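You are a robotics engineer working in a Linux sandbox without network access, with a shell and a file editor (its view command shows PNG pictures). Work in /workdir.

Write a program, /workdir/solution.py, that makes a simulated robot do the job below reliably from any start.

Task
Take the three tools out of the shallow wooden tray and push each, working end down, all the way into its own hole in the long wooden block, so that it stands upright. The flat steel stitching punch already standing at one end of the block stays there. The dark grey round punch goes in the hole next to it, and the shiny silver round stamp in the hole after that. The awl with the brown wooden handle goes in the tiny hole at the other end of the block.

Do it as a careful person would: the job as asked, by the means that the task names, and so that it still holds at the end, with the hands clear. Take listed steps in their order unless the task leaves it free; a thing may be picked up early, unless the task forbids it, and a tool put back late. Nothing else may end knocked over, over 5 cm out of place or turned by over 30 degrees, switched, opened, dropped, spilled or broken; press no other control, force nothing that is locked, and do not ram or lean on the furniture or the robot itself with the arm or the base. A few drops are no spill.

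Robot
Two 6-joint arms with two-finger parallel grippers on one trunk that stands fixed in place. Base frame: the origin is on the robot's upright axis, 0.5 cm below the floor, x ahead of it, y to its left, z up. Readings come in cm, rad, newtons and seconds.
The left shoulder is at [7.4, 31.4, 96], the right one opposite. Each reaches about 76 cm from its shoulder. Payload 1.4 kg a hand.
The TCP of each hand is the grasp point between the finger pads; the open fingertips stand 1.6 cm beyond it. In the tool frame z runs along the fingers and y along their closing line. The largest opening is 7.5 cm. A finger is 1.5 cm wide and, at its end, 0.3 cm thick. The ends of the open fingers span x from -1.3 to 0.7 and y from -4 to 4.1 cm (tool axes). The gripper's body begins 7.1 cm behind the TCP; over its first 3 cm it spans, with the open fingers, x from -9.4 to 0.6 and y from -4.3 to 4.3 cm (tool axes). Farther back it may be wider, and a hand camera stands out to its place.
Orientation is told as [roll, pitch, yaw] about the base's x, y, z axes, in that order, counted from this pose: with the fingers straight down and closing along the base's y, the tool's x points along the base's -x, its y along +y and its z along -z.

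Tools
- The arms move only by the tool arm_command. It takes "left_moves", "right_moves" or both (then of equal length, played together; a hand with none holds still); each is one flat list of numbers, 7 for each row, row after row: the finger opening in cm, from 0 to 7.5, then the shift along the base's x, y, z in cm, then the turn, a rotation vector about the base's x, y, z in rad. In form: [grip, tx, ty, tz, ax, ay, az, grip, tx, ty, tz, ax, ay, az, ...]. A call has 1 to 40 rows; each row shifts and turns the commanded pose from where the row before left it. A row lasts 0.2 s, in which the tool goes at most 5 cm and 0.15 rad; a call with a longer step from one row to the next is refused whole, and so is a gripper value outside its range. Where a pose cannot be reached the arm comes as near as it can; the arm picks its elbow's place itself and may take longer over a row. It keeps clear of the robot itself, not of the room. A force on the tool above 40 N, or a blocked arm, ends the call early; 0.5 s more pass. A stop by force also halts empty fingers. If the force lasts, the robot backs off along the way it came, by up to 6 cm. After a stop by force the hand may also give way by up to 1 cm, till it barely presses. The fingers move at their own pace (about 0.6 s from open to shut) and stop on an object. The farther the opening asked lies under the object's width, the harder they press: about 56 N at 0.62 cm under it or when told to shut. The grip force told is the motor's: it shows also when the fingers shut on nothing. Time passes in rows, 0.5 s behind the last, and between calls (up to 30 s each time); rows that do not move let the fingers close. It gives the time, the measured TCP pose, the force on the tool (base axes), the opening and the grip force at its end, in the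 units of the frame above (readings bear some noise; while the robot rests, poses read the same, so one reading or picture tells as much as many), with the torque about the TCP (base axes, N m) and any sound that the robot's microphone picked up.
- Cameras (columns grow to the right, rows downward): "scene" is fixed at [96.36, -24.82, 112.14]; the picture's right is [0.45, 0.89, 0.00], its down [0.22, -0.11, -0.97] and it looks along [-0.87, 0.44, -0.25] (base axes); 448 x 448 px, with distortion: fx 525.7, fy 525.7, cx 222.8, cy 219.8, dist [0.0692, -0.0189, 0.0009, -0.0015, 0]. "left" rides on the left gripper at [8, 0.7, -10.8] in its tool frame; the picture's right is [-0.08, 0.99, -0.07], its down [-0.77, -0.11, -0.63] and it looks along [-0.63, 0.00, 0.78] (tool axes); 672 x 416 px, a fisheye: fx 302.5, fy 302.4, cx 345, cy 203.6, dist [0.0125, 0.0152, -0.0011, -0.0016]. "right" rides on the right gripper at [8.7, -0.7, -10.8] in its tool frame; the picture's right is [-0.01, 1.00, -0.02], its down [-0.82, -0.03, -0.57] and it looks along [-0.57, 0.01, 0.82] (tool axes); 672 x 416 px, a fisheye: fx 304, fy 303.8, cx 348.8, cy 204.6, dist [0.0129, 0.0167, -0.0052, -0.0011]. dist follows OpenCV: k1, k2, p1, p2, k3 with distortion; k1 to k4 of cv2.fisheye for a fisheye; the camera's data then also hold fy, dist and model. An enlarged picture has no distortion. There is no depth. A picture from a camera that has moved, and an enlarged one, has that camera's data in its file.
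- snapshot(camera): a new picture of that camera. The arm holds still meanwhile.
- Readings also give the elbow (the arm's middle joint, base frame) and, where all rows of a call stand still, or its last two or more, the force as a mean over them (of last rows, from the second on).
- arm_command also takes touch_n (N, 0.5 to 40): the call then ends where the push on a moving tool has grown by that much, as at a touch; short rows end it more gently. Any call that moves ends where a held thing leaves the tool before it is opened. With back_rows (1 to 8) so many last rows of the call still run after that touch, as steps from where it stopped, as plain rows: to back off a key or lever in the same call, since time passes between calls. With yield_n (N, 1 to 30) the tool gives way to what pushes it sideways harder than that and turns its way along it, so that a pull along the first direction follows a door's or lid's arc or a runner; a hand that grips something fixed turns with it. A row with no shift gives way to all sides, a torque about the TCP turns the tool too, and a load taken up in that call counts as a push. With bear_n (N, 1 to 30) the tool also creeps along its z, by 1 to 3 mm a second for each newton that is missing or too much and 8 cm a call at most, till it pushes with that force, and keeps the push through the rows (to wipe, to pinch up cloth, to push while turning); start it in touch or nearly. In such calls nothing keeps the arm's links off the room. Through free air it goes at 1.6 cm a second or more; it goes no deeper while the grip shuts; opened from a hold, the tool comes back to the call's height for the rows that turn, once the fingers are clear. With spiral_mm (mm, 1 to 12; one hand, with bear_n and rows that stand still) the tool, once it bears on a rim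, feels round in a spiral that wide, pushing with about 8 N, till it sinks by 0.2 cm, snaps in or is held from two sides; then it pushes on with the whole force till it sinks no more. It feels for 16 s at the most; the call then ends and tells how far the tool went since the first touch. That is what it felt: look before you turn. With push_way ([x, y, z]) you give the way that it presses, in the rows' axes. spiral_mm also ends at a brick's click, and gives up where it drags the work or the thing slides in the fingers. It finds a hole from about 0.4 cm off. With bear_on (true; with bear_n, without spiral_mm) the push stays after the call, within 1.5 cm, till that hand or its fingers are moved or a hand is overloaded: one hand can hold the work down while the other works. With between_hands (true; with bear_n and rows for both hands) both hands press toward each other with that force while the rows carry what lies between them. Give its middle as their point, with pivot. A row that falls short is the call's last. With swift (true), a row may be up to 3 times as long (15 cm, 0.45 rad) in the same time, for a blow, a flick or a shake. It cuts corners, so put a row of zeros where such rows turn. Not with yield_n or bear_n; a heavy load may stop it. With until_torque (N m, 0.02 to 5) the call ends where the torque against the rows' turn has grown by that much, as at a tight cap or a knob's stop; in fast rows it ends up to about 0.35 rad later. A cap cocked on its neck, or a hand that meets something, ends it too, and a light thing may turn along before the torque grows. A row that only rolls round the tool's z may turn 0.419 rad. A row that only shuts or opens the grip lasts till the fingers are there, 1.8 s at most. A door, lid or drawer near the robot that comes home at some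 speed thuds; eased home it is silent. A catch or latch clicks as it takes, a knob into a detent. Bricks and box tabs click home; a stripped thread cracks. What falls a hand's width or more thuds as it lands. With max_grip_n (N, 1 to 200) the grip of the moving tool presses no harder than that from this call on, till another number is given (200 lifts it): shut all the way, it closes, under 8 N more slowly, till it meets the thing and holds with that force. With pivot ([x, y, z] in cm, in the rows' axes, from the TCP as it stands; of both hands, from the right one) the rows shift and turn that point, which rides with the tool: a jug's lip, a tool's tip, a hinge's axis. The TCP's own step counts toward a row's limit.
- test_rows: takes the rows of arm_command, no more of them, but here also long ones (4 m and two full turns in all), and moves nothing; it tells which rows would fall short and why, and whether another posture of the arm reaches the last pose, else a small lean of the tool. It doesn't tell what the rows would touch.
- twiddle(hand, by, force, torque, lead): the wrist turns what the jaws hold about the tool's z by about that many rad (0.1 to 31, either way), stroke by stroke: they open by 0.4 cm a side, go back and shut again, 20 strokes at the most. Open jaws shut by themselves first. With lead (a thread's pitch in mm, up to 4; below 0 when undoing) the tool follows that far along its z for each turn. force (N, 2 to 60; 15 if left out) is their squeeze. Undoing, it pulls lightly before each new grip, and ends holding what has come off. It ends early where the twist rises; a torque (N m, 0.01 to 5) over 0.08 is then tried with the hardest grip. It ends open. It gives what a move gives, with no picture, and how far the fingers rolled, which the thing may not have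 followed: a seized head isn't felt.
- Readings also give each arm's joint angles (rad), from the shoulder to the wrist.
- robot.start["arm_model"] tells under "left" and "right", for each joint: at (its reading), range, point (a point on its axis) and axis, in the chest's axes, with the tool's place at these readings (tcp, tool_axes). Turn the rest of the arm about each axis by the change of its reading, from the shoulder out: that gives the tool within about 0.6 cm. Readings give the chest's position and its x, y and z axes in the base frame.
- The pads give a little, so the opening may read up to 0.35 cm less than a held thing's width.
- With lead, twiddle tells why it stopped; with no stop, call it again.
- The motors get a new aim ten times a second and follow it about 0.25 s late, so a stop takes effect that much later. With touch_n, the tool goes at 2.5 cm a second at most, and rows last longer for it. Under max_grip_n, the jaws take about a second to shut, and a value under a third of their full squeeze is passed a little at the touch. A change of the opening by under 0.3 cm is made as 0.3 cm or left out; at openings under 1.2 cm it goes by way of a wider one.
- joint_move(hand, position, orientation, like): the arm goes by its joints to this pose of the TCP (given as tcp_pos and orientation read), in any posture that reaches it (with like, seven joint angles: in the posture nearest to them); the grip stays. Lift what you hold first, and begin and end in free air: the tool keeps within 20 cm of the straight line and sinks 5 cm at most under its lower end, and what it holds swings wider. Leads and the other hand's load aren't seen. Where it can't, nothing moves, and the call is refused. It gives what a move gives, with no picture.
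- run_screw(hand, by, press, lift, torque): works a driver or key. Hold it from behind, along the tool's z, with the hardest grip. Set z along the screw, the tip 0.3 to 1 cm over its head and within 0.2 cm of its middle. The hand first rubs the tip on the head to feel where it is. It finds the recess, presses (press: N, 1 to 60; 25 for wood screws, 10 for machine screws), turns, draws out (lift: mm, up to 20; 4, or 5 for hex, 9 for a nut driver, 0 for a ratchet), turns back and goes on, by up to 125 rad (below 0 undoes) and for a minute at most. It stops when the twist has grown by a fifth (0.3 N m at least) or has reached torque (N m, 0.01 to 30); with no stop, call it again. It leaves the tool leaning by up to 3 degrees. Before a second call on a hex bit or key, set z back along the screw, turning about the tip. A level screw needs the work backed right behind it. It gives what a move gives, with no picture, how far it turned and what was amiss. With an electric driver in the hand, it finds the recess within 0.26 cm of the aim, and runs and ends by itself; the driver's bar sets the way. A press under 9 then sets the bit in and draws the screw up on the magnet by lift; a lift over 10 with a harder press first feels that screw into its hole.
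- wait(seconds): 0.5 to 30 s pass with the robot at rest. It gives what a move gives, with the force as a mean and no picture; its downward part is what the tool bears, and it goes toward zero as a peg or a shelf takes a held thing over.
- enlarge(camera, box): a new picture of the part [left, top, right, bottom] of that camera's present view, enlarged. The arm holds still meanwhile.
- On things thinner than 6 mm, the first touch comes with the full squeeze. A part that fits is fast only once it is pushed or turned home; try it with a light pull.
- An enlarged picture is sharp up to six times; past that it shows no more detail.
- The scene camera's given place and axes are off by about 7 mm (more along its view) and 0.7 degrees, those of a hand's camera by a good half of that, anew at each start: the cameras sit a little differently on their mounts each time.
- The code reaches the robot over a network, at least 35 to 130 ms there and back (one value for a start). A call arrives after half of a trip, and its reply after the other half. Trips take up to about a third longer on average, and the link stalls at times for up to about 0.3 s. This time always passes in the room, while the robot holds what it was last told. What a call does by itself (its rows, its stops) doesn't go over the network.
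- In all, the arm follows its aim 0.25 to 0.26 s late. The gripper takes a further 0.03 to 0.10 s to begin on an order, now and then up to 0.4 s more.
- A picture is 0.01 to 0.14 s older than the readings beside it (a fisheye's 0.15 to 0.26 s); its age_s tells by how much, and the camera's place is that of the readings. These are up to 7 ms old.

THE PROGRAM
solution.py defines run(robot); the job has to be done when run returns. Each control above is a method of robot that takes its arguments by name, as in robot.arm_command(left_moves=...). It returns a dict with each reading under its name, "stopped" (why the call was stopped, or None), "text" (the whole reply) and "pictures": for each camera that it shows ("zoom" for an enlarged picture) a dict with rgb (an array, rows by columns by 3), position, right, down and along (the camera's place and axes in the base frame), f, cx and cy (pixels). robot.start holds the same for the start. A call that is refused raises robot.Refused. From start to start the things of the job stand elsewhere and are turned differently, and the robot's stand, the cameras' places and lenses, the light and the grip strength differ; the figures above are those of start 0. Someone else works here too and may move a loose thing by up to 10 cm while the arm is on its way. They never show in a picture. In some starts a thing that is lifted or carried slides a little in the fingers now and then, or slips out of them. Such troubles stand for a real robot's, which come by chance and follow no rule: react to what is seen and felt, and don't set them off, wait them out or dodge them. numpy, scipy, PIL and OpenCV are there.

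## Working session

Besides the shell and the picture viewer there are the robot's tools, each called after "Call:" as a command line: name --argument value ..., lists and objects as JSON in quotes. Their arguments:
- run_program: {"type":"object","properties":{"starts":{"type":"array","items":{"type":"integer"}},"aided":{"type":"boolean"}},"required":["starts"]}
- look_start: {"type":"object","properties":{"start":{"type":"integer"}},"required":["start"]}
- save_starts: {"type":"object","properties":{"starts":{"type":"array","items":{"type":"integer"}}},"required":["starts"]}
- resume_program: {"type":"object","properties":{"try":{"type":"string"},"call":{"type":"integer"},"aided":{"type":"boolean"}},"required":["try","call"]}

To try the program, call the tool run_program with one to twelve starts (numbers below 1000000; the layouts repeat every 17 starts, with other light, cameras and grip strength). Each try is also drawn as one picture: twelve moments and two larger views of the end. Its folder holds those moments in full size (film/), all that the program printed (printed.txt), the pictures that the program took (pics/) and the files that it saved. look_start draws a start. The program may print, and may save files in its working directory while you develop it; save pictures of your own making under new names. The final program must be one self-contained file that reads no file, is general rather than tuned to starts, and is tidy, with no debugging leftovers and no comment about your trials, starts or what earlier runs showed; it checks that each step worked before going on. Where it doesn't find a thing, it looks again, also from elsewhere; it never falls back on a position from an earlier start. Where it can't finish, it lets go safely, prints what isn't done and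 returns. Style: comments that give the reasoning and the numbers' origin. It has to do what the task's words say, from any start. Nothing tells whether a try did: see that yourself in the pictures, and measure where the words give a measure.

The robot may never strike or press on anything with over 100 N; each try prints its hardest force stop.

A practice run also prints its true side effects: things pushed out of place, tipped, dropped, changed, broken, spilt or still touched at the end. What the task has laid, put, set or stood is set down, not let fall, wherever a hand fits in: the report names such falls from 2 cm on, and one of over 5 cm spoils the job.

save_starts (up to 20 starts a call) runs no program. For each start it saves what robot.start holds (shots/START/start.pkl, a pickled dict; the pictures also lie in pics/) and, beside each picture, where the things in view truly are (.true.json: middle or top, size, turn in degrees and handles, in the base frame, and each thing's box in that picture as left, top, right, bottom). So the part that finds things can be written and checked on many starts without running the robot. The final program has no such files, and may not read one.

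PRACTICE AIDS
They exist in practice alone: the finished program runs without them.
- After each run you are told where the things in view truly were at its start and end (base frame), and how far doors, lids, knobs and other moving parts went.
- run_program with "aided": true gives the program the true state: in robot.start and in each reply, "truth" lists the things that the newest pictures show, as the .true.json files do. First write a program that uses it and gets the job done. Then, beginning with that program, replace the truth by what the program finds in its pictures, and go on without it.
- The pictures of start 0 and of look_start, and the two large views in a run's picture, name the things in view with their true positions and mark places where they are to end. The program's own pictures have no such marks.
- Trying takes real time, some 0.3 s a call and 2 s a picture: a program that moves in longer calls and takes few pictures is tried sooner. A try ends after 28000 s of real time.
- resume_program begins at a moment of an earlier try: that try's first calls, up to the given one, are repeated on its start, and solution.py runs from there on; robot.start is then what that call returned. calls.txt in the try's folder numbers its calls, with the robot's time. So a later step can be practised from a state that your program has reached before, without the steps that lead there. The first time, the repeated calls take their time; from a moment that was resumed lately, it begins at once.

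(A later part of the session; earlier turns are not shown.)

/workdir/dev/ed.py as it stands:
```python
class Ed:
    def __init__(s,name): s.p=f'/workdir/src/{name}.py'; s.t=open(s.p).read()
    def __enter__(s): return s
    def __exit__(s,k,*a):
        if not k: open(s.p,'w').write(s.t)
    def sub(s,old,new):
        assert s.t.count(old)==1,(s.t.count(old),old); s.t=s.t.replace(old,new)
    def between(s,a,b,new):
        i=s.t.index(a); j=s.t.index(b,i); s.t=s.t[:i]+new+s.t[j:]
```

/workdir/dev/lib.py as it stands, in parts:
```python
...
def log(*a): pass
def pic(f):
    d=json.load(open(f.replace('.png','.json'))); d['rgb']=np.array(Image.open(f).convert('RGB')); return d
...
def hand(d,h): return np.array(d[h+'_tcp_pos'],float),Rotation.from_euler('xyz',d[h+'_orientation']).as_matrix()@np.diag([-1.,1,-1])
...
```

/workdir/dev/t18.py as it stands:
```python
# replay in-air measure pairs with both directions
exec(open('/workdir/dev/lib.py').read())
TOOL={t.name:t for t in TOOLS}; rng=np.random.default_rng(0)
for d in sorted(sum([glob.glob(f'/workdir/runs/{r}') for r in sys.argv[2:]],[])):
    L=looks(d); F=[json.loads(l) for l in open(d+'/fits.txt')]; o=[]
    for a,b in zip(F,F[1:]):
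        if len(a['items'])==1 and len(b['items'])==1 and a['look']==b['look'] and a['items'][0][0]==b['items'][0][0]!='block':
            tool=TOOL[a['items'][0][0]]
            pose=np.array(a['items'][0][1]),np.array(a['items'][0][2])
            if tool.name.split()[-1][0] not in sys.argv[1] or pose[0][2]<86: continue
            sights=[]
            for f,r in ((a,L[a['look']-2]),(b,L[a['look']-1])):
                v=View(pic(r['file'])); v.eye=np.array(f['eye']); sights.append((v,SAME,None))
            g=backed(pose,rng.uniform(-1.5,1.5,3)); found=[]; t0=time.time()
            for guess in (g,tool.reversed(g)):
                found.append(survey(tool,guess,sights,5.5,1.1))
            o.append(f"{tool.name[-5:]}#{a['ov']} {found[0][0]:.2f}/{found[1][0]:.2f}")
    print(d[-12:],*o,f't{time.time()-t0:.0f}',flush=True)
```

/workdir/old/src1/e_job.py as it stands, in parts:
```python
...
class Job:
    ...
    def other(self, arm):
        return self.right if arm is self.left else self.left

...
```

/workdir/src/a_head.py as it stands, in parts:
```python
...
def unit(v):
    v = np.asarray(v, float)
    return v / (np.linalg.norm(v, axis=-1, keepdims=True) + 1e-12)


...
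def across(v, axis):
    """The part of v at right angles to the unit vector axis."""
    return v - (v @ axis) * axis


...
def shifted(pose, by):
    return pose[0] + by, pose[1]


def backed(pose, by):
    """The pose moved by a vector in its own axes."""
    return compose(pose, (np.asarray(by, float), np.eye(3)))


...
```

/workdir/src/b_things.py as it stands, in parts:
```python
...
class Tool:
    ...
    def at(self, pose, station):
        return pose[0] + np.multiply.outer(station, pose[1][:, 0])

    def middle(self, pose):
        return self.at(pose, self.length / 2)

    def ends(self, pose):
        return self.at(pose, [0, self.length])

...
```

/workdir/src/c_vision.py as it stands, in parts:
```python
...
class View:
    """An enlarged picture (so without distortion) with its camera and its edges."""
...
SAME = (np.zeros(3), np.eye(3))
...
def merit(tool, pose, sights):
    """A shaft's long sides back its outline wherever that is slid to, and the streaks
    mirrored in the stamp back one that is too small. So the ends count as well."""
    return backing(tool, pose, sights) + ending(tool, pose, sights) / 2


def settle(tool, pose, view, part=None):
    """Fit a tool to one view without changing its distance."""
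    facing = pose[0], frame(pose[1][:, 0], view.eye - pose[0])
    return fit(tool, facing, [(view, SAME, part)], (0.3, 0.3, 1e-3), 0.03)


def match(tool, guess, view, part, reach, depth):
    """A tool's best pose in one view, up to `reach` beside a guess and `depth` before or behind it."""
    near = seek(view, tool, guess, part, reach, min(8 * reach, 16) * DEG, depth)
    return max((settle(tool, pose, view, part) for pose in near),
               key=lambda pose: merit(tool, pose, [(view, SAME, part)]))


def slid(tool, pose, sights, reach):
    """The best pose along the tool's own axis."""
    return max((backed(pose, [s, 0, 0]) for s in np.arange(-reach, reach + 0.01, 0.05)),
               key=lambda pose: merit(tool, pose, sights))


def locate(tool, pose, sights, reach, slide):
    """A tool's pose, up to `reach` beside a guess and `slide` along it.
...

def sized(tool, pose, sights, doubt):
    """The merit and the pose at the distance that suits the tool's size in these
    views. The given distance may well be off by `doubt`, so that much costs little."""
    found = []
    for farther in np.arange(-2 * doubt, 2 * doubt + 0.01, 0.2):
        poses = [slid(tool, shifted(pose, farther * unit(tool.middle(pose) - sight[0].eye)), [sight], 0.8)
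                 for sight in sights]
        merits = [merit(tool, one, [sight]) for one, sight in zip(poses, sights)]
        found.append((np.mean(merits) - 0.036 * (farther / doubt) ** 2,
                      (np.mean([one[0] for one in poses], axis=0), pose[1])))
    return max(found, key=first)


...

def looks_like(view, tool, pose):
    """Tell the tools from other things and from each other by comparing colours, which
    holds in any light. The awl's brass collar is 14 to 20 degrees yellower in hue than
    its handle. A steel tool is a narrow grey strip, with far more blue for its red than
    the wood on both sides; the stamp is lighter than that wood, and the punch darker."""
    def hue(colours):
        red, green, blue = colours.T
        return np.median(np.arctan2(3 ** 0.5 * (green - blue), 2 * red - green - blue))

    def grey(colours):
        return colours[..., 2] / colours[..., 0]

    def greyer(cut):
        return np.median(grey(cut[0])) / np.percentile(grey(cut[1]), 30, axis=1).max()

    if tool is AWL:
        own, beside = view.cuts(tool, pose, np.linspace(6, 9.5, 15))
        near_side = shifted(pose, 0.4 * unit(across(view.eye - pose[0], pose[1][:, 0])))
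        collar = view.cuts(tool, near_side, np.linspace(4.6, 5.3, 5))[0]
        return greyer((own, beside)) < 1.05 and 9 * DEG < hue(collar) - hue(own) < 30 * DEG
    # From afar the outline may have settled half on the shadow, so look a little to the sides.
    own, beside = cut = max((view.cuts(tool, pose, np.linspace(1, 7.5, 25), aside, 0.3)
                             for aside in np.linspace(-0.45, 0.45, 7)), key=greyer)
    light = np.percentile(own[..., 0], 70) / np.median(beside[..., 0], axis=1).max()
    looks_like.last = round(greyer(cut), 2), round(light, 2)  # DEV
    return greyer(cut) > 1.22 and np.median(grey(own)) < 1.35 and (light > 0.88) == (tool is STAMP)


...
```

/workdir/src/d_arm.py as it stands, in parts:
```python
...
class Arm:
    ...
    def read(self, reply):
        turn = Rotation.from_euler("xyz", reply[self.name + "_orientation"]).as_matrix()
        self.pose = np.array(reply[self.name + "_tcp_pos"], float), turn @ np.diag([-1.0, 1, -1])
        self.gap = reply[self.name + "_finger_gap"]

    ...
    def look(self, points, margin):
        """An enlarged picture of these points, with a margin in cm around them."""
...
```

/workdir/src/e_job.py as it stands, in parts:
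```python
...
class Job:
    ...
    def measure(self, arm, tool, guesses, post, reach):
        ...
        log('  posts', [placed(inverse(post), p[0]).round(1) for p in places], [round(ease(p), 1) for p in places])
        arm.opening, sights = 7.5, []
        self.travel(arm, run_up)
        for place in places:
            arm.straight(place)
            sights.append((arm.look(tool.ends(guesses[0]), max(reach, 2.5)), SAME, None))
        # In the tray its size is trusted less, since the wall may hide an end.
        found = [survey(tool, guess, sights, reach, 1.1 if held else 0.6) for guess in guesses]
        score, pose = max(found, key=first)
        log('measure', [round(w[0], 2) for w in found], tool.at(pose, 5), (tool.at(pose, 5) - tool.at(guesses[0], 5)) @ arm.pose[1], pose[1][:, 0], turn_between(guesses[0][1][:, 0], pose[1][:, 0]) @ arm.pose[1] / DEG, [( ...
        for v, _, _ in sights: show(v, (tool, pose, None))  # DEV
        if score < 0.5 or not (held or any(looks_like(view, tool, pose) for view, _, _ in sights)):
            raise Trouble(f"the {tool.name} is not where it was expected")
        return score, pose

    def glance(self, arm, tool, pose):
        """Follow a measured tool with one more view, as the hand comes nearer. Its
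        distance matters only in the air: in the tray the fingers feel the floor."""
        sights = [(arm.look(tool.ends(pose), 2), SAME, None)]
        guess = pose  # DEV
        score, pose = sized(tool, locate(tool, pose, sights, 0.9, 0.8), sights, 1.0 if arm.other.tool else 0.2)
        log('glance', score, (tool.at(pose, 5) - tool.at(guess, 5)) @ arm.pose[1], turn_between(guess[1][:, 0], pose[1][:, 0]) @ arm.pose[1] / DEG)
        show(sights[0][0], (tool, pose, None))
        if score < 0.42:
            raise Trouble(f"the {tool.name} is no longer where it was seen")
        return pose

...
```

View /workdir/dev/m.png

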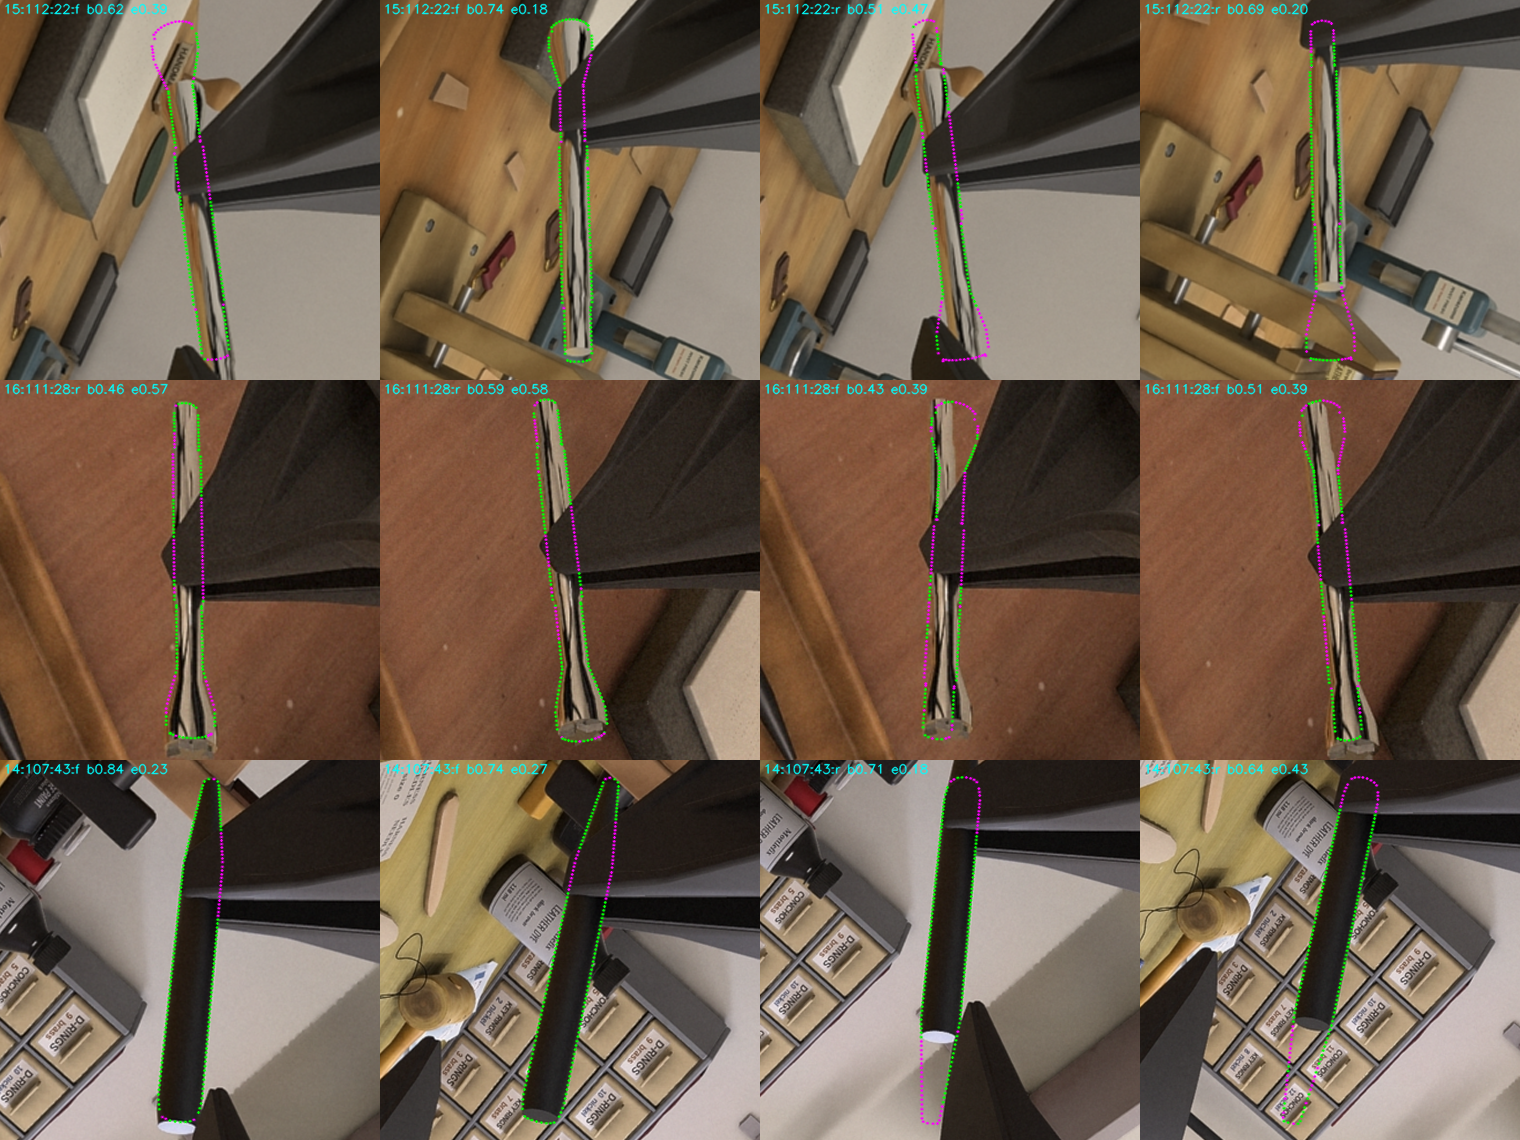

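```bash
cd /workdir && python - <<'EOF'
exec(open('dev/ed.py').read())
with Ed('c_vision') as e:
    e.between('def sized','def looks_like','''def farther(tool, pose, view, by):
    return shifted(pose, by * unit(tool.middle(pose) - view.eye))


def sized(tool, pose, sights, doubt):
    """The merit and the pose at the distance that suits the tool's size in these
    views. The given distance may well be off by `doubt`, so that much costs little."""
    found = []
    for by in np.linspace(-2 * doubt, 2 * doubt, 2 * round(10 * doubt) + 1):
        poses = [settle(tool, slid(tool, farther(tool, pose, sight[0], by), [sight], 0.6), sight[0])
                 for sight in sights]
        merits = [merit(tool, one, [sight]) for one, sight in zip(poses, sights)]
        shift = np.mean([tool.middle(one) for one in poses], axis=0) - tool.middle(pose)
        found.append((np.mean(merits) - 0.036 * (by / doubt) ** 2, shifted(pose, shift)))
    return max(found, key=first)


def survey(tool, guess, sights, reach, doubt):
    """The merit and the pose of a tool up to `reach` from a guess, in views from one
    hand. They are off alike, so it is enough that it is found in one of them. Its
    long sides are easily found; its ends are sought from several places along them."""
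    found = []
    for sight in sights:
        view, line, steps = sight[0], locate(tool, guess, [sight], reach, reach), min(int(reach), 3)
        pose = max((match(tool, backed(line, [s, 0, 0]), view, None, 0.6, 2 * doubt) for s in range(-steps, steps + 1)),
                   key=lambda pose: merit(tool, pose, [sight]))
        pose = farther(tool, pose, view, (tool.middle(line) - tool.middle(pose)) @ unit(tool.middle(pose) - view.eye))
        found.append(sized(tool, locate(tool, pose, sights, 1.0, 0.3), sights, doubt))
    return max(found, key=first)


''')
    e.sub('''        pose = farther(tool, pose, view, (tool.middle(line) - tool.middle(pose)) @ unit(tool.middle(pose) - view.eye))
''','''        # Back to the line's distance: what the size tells is weighed afterwards.
        toward = across(line[0] - view.eye, line[1][:, 0])
        pose = farther(tool, pose, view, (line[0] - tool.middle(pose)) @ toward / (unit(tool.middle(pose) - view.eye) @ toward))
''')
with Ed('e_job') as e:
    e.sub('''        sights = [(arm.look(tool.ends(pose), 2), SAME, None)]
        guess = pose  # DEV
        score, pose = sized(tool, locate(tool, pose, sights, 0.9, 0.8), sights, 1.0 if arm.other.tool else 0.2)
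''','''        reach, doubt = (2.0, 1.0) if arm.other.tool else (0.9, 0.2)
        sights = [(arm.look(tool.ends(pose), reach + 1), SAME, None)]
        guess = pose  # DEV
        score, pose = survey(tool, pose, sights, reach, doubt)
''')
    e.sub('''        score, pose = max(found, key=first)
        log('measure\'''','''        score, pose = found[-1] if found[-1][0] > found[0][0] + 0.12 * held else found[0]
        log('measure\'''')
s=open('dev/t18.py').read()
s=s.replace('''            o.append(f"{tool.name[-5:]}#{a['ov']} {found[0][0]:.2f}/{found[1][0]:.2f}")''','''            rel=lambda p,q,v: np.array([(tool.at(p,9)-tool.at(q,9))@q[1][:,0],(tool.at(p,9)-tool.at(q,9))@unit(across(q[0]-v.eye,q[1][:,0]))]).round(1)
            o.append(f"{tool.name[-5:]}#{a['ov']} {found[0][0]:.2f}/{found[1][0]:.2f} {rel(found[0][1],pose,v)}")
            c=F[b['ov']]
            if c['look']==a['look']+1 and len(c['items'])==1:
                v=View(pic(L[c['look']-1]['file'])); v.eye=np.array(c['eye']); m,p=survey(tool,found[0][1],[(v,SAME,None)],2,1)
                o.append(f"G{m:.2f} {rel(p,found[0][1],v)} |")''')
open('dev/t18.py','w').write(s)
EOF
export OMP_NUM_THREADS=1 OPENBLAS_NUM_THREADS=1; (timeout 570 python dev/t18.py sa '016_start11[17]' '015_start112' '015_start101' &  timeout 570 python dev/t18.py sp '016_start11[0468]' '014_start10[37]' '015_start109'; wait)
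```

```text
014_start103 stamp#24 0.68/0.55 [0. 0.] G0.91 [0.7 0.2] | punch#47 0.88/0.67 [ 0.1 -0. ] G0.95 [0.1 0.1] | t13
015_start101 awl#6 0.81/0.47 [-0.1  0.3] G0.89 [-0.4 -1.6] | stamp#14 0.95/0.83 [-0.2  0.3] G1.00 [0.4 0.1] | t13
014_start107 stamp#22 0.78/0.74 [ 0.1 -0. ] G0.86 [0.3 0. ] | punch#43 0.91/0.86 [ 0.1 -0.2] G0.94 [0.2 0.1] | t13
015_start112 awl#4 0.83/0.59 [ 0. -0.] G0.62 [0.2 0.2] | stamp#22 0.64/0.72 [-0.9 -0.3] G0.72 [ 3.2 -0. ] | t13
015_start109 stamp#20 0.86/0.74 [-0.1 -0.2] G0.83 [-0.   0.6] | punch#38 1.08/0.71 [-0.1  0.2] G0.96 [ 0.2 -0.3] | t12
016_start111 awl#7 0.79/0.46 [-0.1  0.2] G0.78 [-0.  -0.5] | stamp#25 0.66/0.73 [-0.6  0.2] G0.61 [-3.   0.1] | stamp#28 0.64/0.73 [-0.1  0.4] G0.59 [-0.8 -0.6] | t12
016_start110 stamp#23 0.96/0.81 [-0.1  0.2] G0.85 [-0.2 -0.2] | punch#43 1.16/0.87 [0. 0.] G1.11 [-0.1 -0. ] | t13
016_start114 stamp#22 1.07/0.83 [ 0.1 -0.2] G1.00 [0.  0.6] | punch#40 1.05/0.73 [-0.  0.] G0.86 [ 0.2 -0.1] | t14
016_start116 stamp#22 0.85/0.70 [-0.2  0.3] G0.90 [ 0.3 -0.3] | punch#38 0.99/0.57 [-0.  0.] G0.99 [ 0.  -0.2] | t12
016_start117 awl#14 0.84/0.46 [ 0.1 -0.3] G0.79 [-0.  -0.2] | stamp#30 0.59/0.80 [-0.4  0.6] G0.65 [-3.   0.8] | stamp#33 0.70/0.92 [-0.1 -0.7] G0.74 [-0.2 -0. ] | stamp#36 0.49/0.85 [0.1 6.5] G0.60 [-0.   0.4] | stamp#39 0.76/0.90 [-0.2  1.5] G0.74 [-0.4 -0. ] | stamp#67 0.94/0.84 [-0. -0.] G1.03 [-0.2  0.6] | t13
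016_start118 stamp#22 0.91/0.85 [-0.1  0.2] G1.03 [0.3 0.2] | punch#38 0.95/0.67 [ 0. -0.] G1.16 [ 0.2 -0.2] | t13
```

```bash
cd /workdir && cat dev/build.sh && sh dev/build.sh && wc -l src/* solution.py && cat src/a_head.py src/b_things.py
```

```text
cd /workdir && cat src/[a-y]_*.py dev/rec.py > solution.py && python -c "import ast;ast.parse(open('solution.py').read())" && wc -l solution.py
1571 solution.py
   104 src/a_head.py
   135 src/b_things.py
   415 src/c_vision.py
   234 src/d_arm.py
   644 src/e_job.py
  1571 solution.py
  3103 total
"""Stand the awl, the stamp and the round punch in their holes of the tool block.

The wrists cannot turn a lying tool upright in one grasp, and one arm seldom
reaches both tray and block. So one hand lifts a tool near its middle, the other
takes it over at its rear end and lowers it into its hole, and the first watches
from the side. The arms' readings are off by up to a centimetre and some degrees
while the holes leave 2 mm of play, so every fine move is made from what a hand's
own camera sees: known outlines are fitted to the edges in enlarged pictures.

Lengths are in cm, angles in rad. A pose is a pair (place, matrix of axes).
"""
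import itertools

import cv2
import numpy as np
from scipy.spatial import cKDTree
from scipy.spatial.distance import cdist
from scipy.spatial.transform import Rotation

DEG = np.pi / 180
UP = np.array([0.0, 0.0, 1.0])


# ------------------------------------------------------------------ geometry

def first(pair):
    return pair[0]


def unit(v):
    v = np.asarray(v, float)
    return v / (np.linalg.norm(v, axis=-1, keepdims=True) + 1e-12)


def rot(vector):
    return Rotation.from_rotvec(vector).as_matrix()


def rotvec(matrix):
    return Rotation.from_matrix(matrix).as_rotvec()


def heading(angle):
    return np.array([np.cos(angle), np.sin(angle), 0.0])


def azimuth(v):
    return np.arctan2(v[..., 1], v[..., 0])


def across(v, axis):
    """The part of v at right angles to the unit vector axis."""
    return v - (v @ axis) * axis


def turn_between(a, b):
    """Rotation vector of the shortest turn from direction a to direction b."""
    normal = np.cross(a, b)
    return unit(normal) * np.arctan2(np.linalg.norm(normal), a @ b)


def frame(x, z):
    """Axes with this x, and z as near to the given one as it can be."""
    x = unit(x)
    z = unit(across(z, x))
    return np.column_stack([x, np.cross(z, x), z])


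def compose(a, b):
    """The pose b, given in the frame of a (which may be a stack of poses)."""
    return a[0] + a[1] @ b[0], a[1] @ b[1]


def inverse(a):
    return -a[1].T @ a[0], a[1].T


def placed(pose, points):
    return pose[0] + np.asarray(points, float) @ pose[1].T


def turned_about(pose, point, vector):
    turn = rot(vector)
    return point + turn @ (pose[0] - point), turn @ pose[1]


def shifted(pose, by):
    return pose[0] + by, pose[1]


def backed(pose, by):
    """The pose moved by a vector in its own axes."""
    return compose(pose, (np.asarray(by, float), np.eye(3)))


def balls(centres, radii):
    return np.column_stack([centres, np.broadcast_to(radii, len(centres))])


def gap_between(some, others):
    """The least distance between two sets of balls."""
    return (cdist(some[:, :3], others[:, :3]) - some[:, 3:] - others[:, 3]).min()


# -------------------------------------------------------------------- shapes
# All shapes were measured in enlarged pictures. An outline is a list of points
# with their tangents, in the thing's own frame, as seen from the place `eye`.

def traced(lines, step):
    """An outline along these lines of corner points."""
    points, tangents = [], []
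    for line in lines:
        way = np.r_[0, np.cumsum(np.linalg.norm(np.diff(line, axis=0), axis=1))]
        at = np.linspace(0, way[-1], max(10, int(way[-1] / step)), endpoint=False)
        here, ahead = (np.column_stack([np.interp(w, way, c) for c in line.T]) for w in (at, at + 0.01))
        points.append(here)
        tangents.append(unit(ahead - here))
    return np.vstack(points), np.vstack(tangents)


class Tool:
    """A round tool. Its frame has the origin at the working end, x to the rear."""

    signed = False      # it may be lighter or darker than what lies behind it

    def __init__(self, name, hole, profile, rims, front_grip, rear_grip):
        self.name, self.hole = name, hole
        self.stations, self.radii = np.array(profile, float).T
        self.length = self.stations[-1]
        self.rims = rims
        self.front_grip, self.rear_grip = front_grip, rear_grip

    def radius(self, station):
        return np.interp(station, self.stations, self.radii)

    def at(self, pose, station):
        return pose[0] + np.multiply.outer(station, pose[1][:, 0])

    def middle(self, pose):
        return self.at(pose, self.length / 2)

    def ends(self, pose):
        return self.at(pose, [0, self.length])

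    def reversed(self, pose):
        return self.at(pose, self.length), pose[1] * [-1, -1, 1]

    def balls(self, pose):
        stations = np.linspace(0, self.length - 0.5, 12)
        return balls(self.at(pose, stations), self.radius(stations))

    def outline(self, eye, step, part=None):
        start, end = part or (0.0, self.length)
        s = np.arange(start + step / 2, end, step)
        r = self.radius(s)
        slope = (self.radius(s + 1e-3) - self.radius(s - 1e-3)) / 2e-3
        away = max(np.hypot(eye[1], eye[2]), 1e-6)
        axis = np.array([1.0, 0, 0])
        near = np.array([0, eye[1], eye[2]]) / away
        side = np.cross(axis, near)
        # On the outline the surface's normal is at right angles to the line of sight.
        cos = (r + slope * (eye[0] - s)) / away
        seen = np.abs(cos) < 0.9
        s, r, slope, cos = (a[seen, None] for a in (s, r, slope, cos))
        points, tangents = [], []
        for sign in (-1, 1):
            out = cos * near + sign * np.sqrt(1 - cos ** 2) * side
            points.append(s * axis + r * out)
            tangents.append(axis + slope * out)
        # Of a rim, the far half is outline where its face shows, else the near half.
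        for station, radius, faces in self.rims:
            if start <= station <= end:
                half = -near if (eye[0] - station) * faces > 0 else near
                a = np.linspace(-1, 1, max(3, int(2.5 * radius / step)))[:, None]
                points.append(station * axis + radius * (np.cos(a) * half + np.sin(a) * side))
                tangents.append(np.cos(a) * side - np.sin(a) * half)
        return np.vstack(points), np.vstack(tangents)


# Profiles are (distance from the working end, radius); rims add the way they face.
AWL = Tool("awl", 0,
           [(0, .025), (4.39, .095), (4.4, .49), (5.5, .54), (5.55, .56), (7, .8), (9.25, 1.4),
            (10.3, 1.44), (11.3, 1.0), (11.5, .35)],
           [(0, .025, -1), (4.4, .49, -1), (4.4, .49, 1), (11.3, 1.0, 1)], 5.1, 9.7)
STAMP = Tool("round stamp", 1,
             [(0, .55), (.18, .55), (.19, .65), (.8, .65), (2, .35), (4, .35), (4.1, .4), (9, .4),
              (9.1, .35), (10.5, .35)],
             [(.19, .65, -1), (10.5, .35, 1)], 3.5, 8.9)
PUNCH = Tool("round punch", 2,
             [(0, .21), (2.75, .5), (9.6, .5), (10, .43)],
             [(0, .21, -1), (10, .43, 1)], 3.5, 8.7)
TOOLS = (AWL, STAMP, PUNCH)


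class Block:
    """The openings in the block's top. Its frame has the origin in the middle of
    that face, x toward the stitching punch and z up."""

    signed = True       # an opening is always darker than the wood around it
    SIZE = np.array([20.0, 5.5, 4.0])
    DEPTH = 3.2
    # Place along x, length, width, corner radii at the -x and the +x side.
    HOLES = [(-7.2, .55, .55, .23, .13), (-2.4, 1.55, 1.55, .66, .38),
             (2.4, 1.35, 1.35, .58, .33), (7.2, 2.0, 1.05, .42, .3)]
    # The last one is turned like the stitching punch in it: it only tells the ends apart.
    EXACT = (0, 1, 2)
    PLACES = np.array([(hole[0], 0, 0) for hole in HOLES])

    def outline(self, eye, step, part=None):
        a = np.linspace(0, 2 * np.pi, 97) + 0.01
        out = np.column_stack([np.cos(a), np.sin(a), 0 * a])
        rings = []
        for index in part:
            x, length, width, *radii = self.HOLES[index]
            r = np.where(out[:, :1] < 0, *radii)
            rings.append([x, 0, 0] + np.sign(out) * ([length / 2, width / 2, 0] - r) + r * out)
        return traced(rings, step)


BLOCK = Block()


class Fingers:
    """The wide open fingers as their own camera sees them, in the tool frame."""

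    signed = True       # black plastic
    # Along the outer front edge, over the tip and back along the inner rear edge;
    # y counts from the pad.
    EDGE = np.array([(.55, .92, -1.8), (.55, .63, -.9), (.55, .33, 1.2), (.5, .21, 1.56), (.5, .05, 1.56),
                     (.3, .02, 1.6), (-.5, .02, 1.6), (-2.1, .05, .1)])

    def __init__(self, gap):
        self.gap = gap

    def outline(self, eye, step, part=None):
        edge = self.EDGE + [0, self.gap / 2, 0]
        return traced([edge, edge[::-1] * [1, -1, 1]], step)
```

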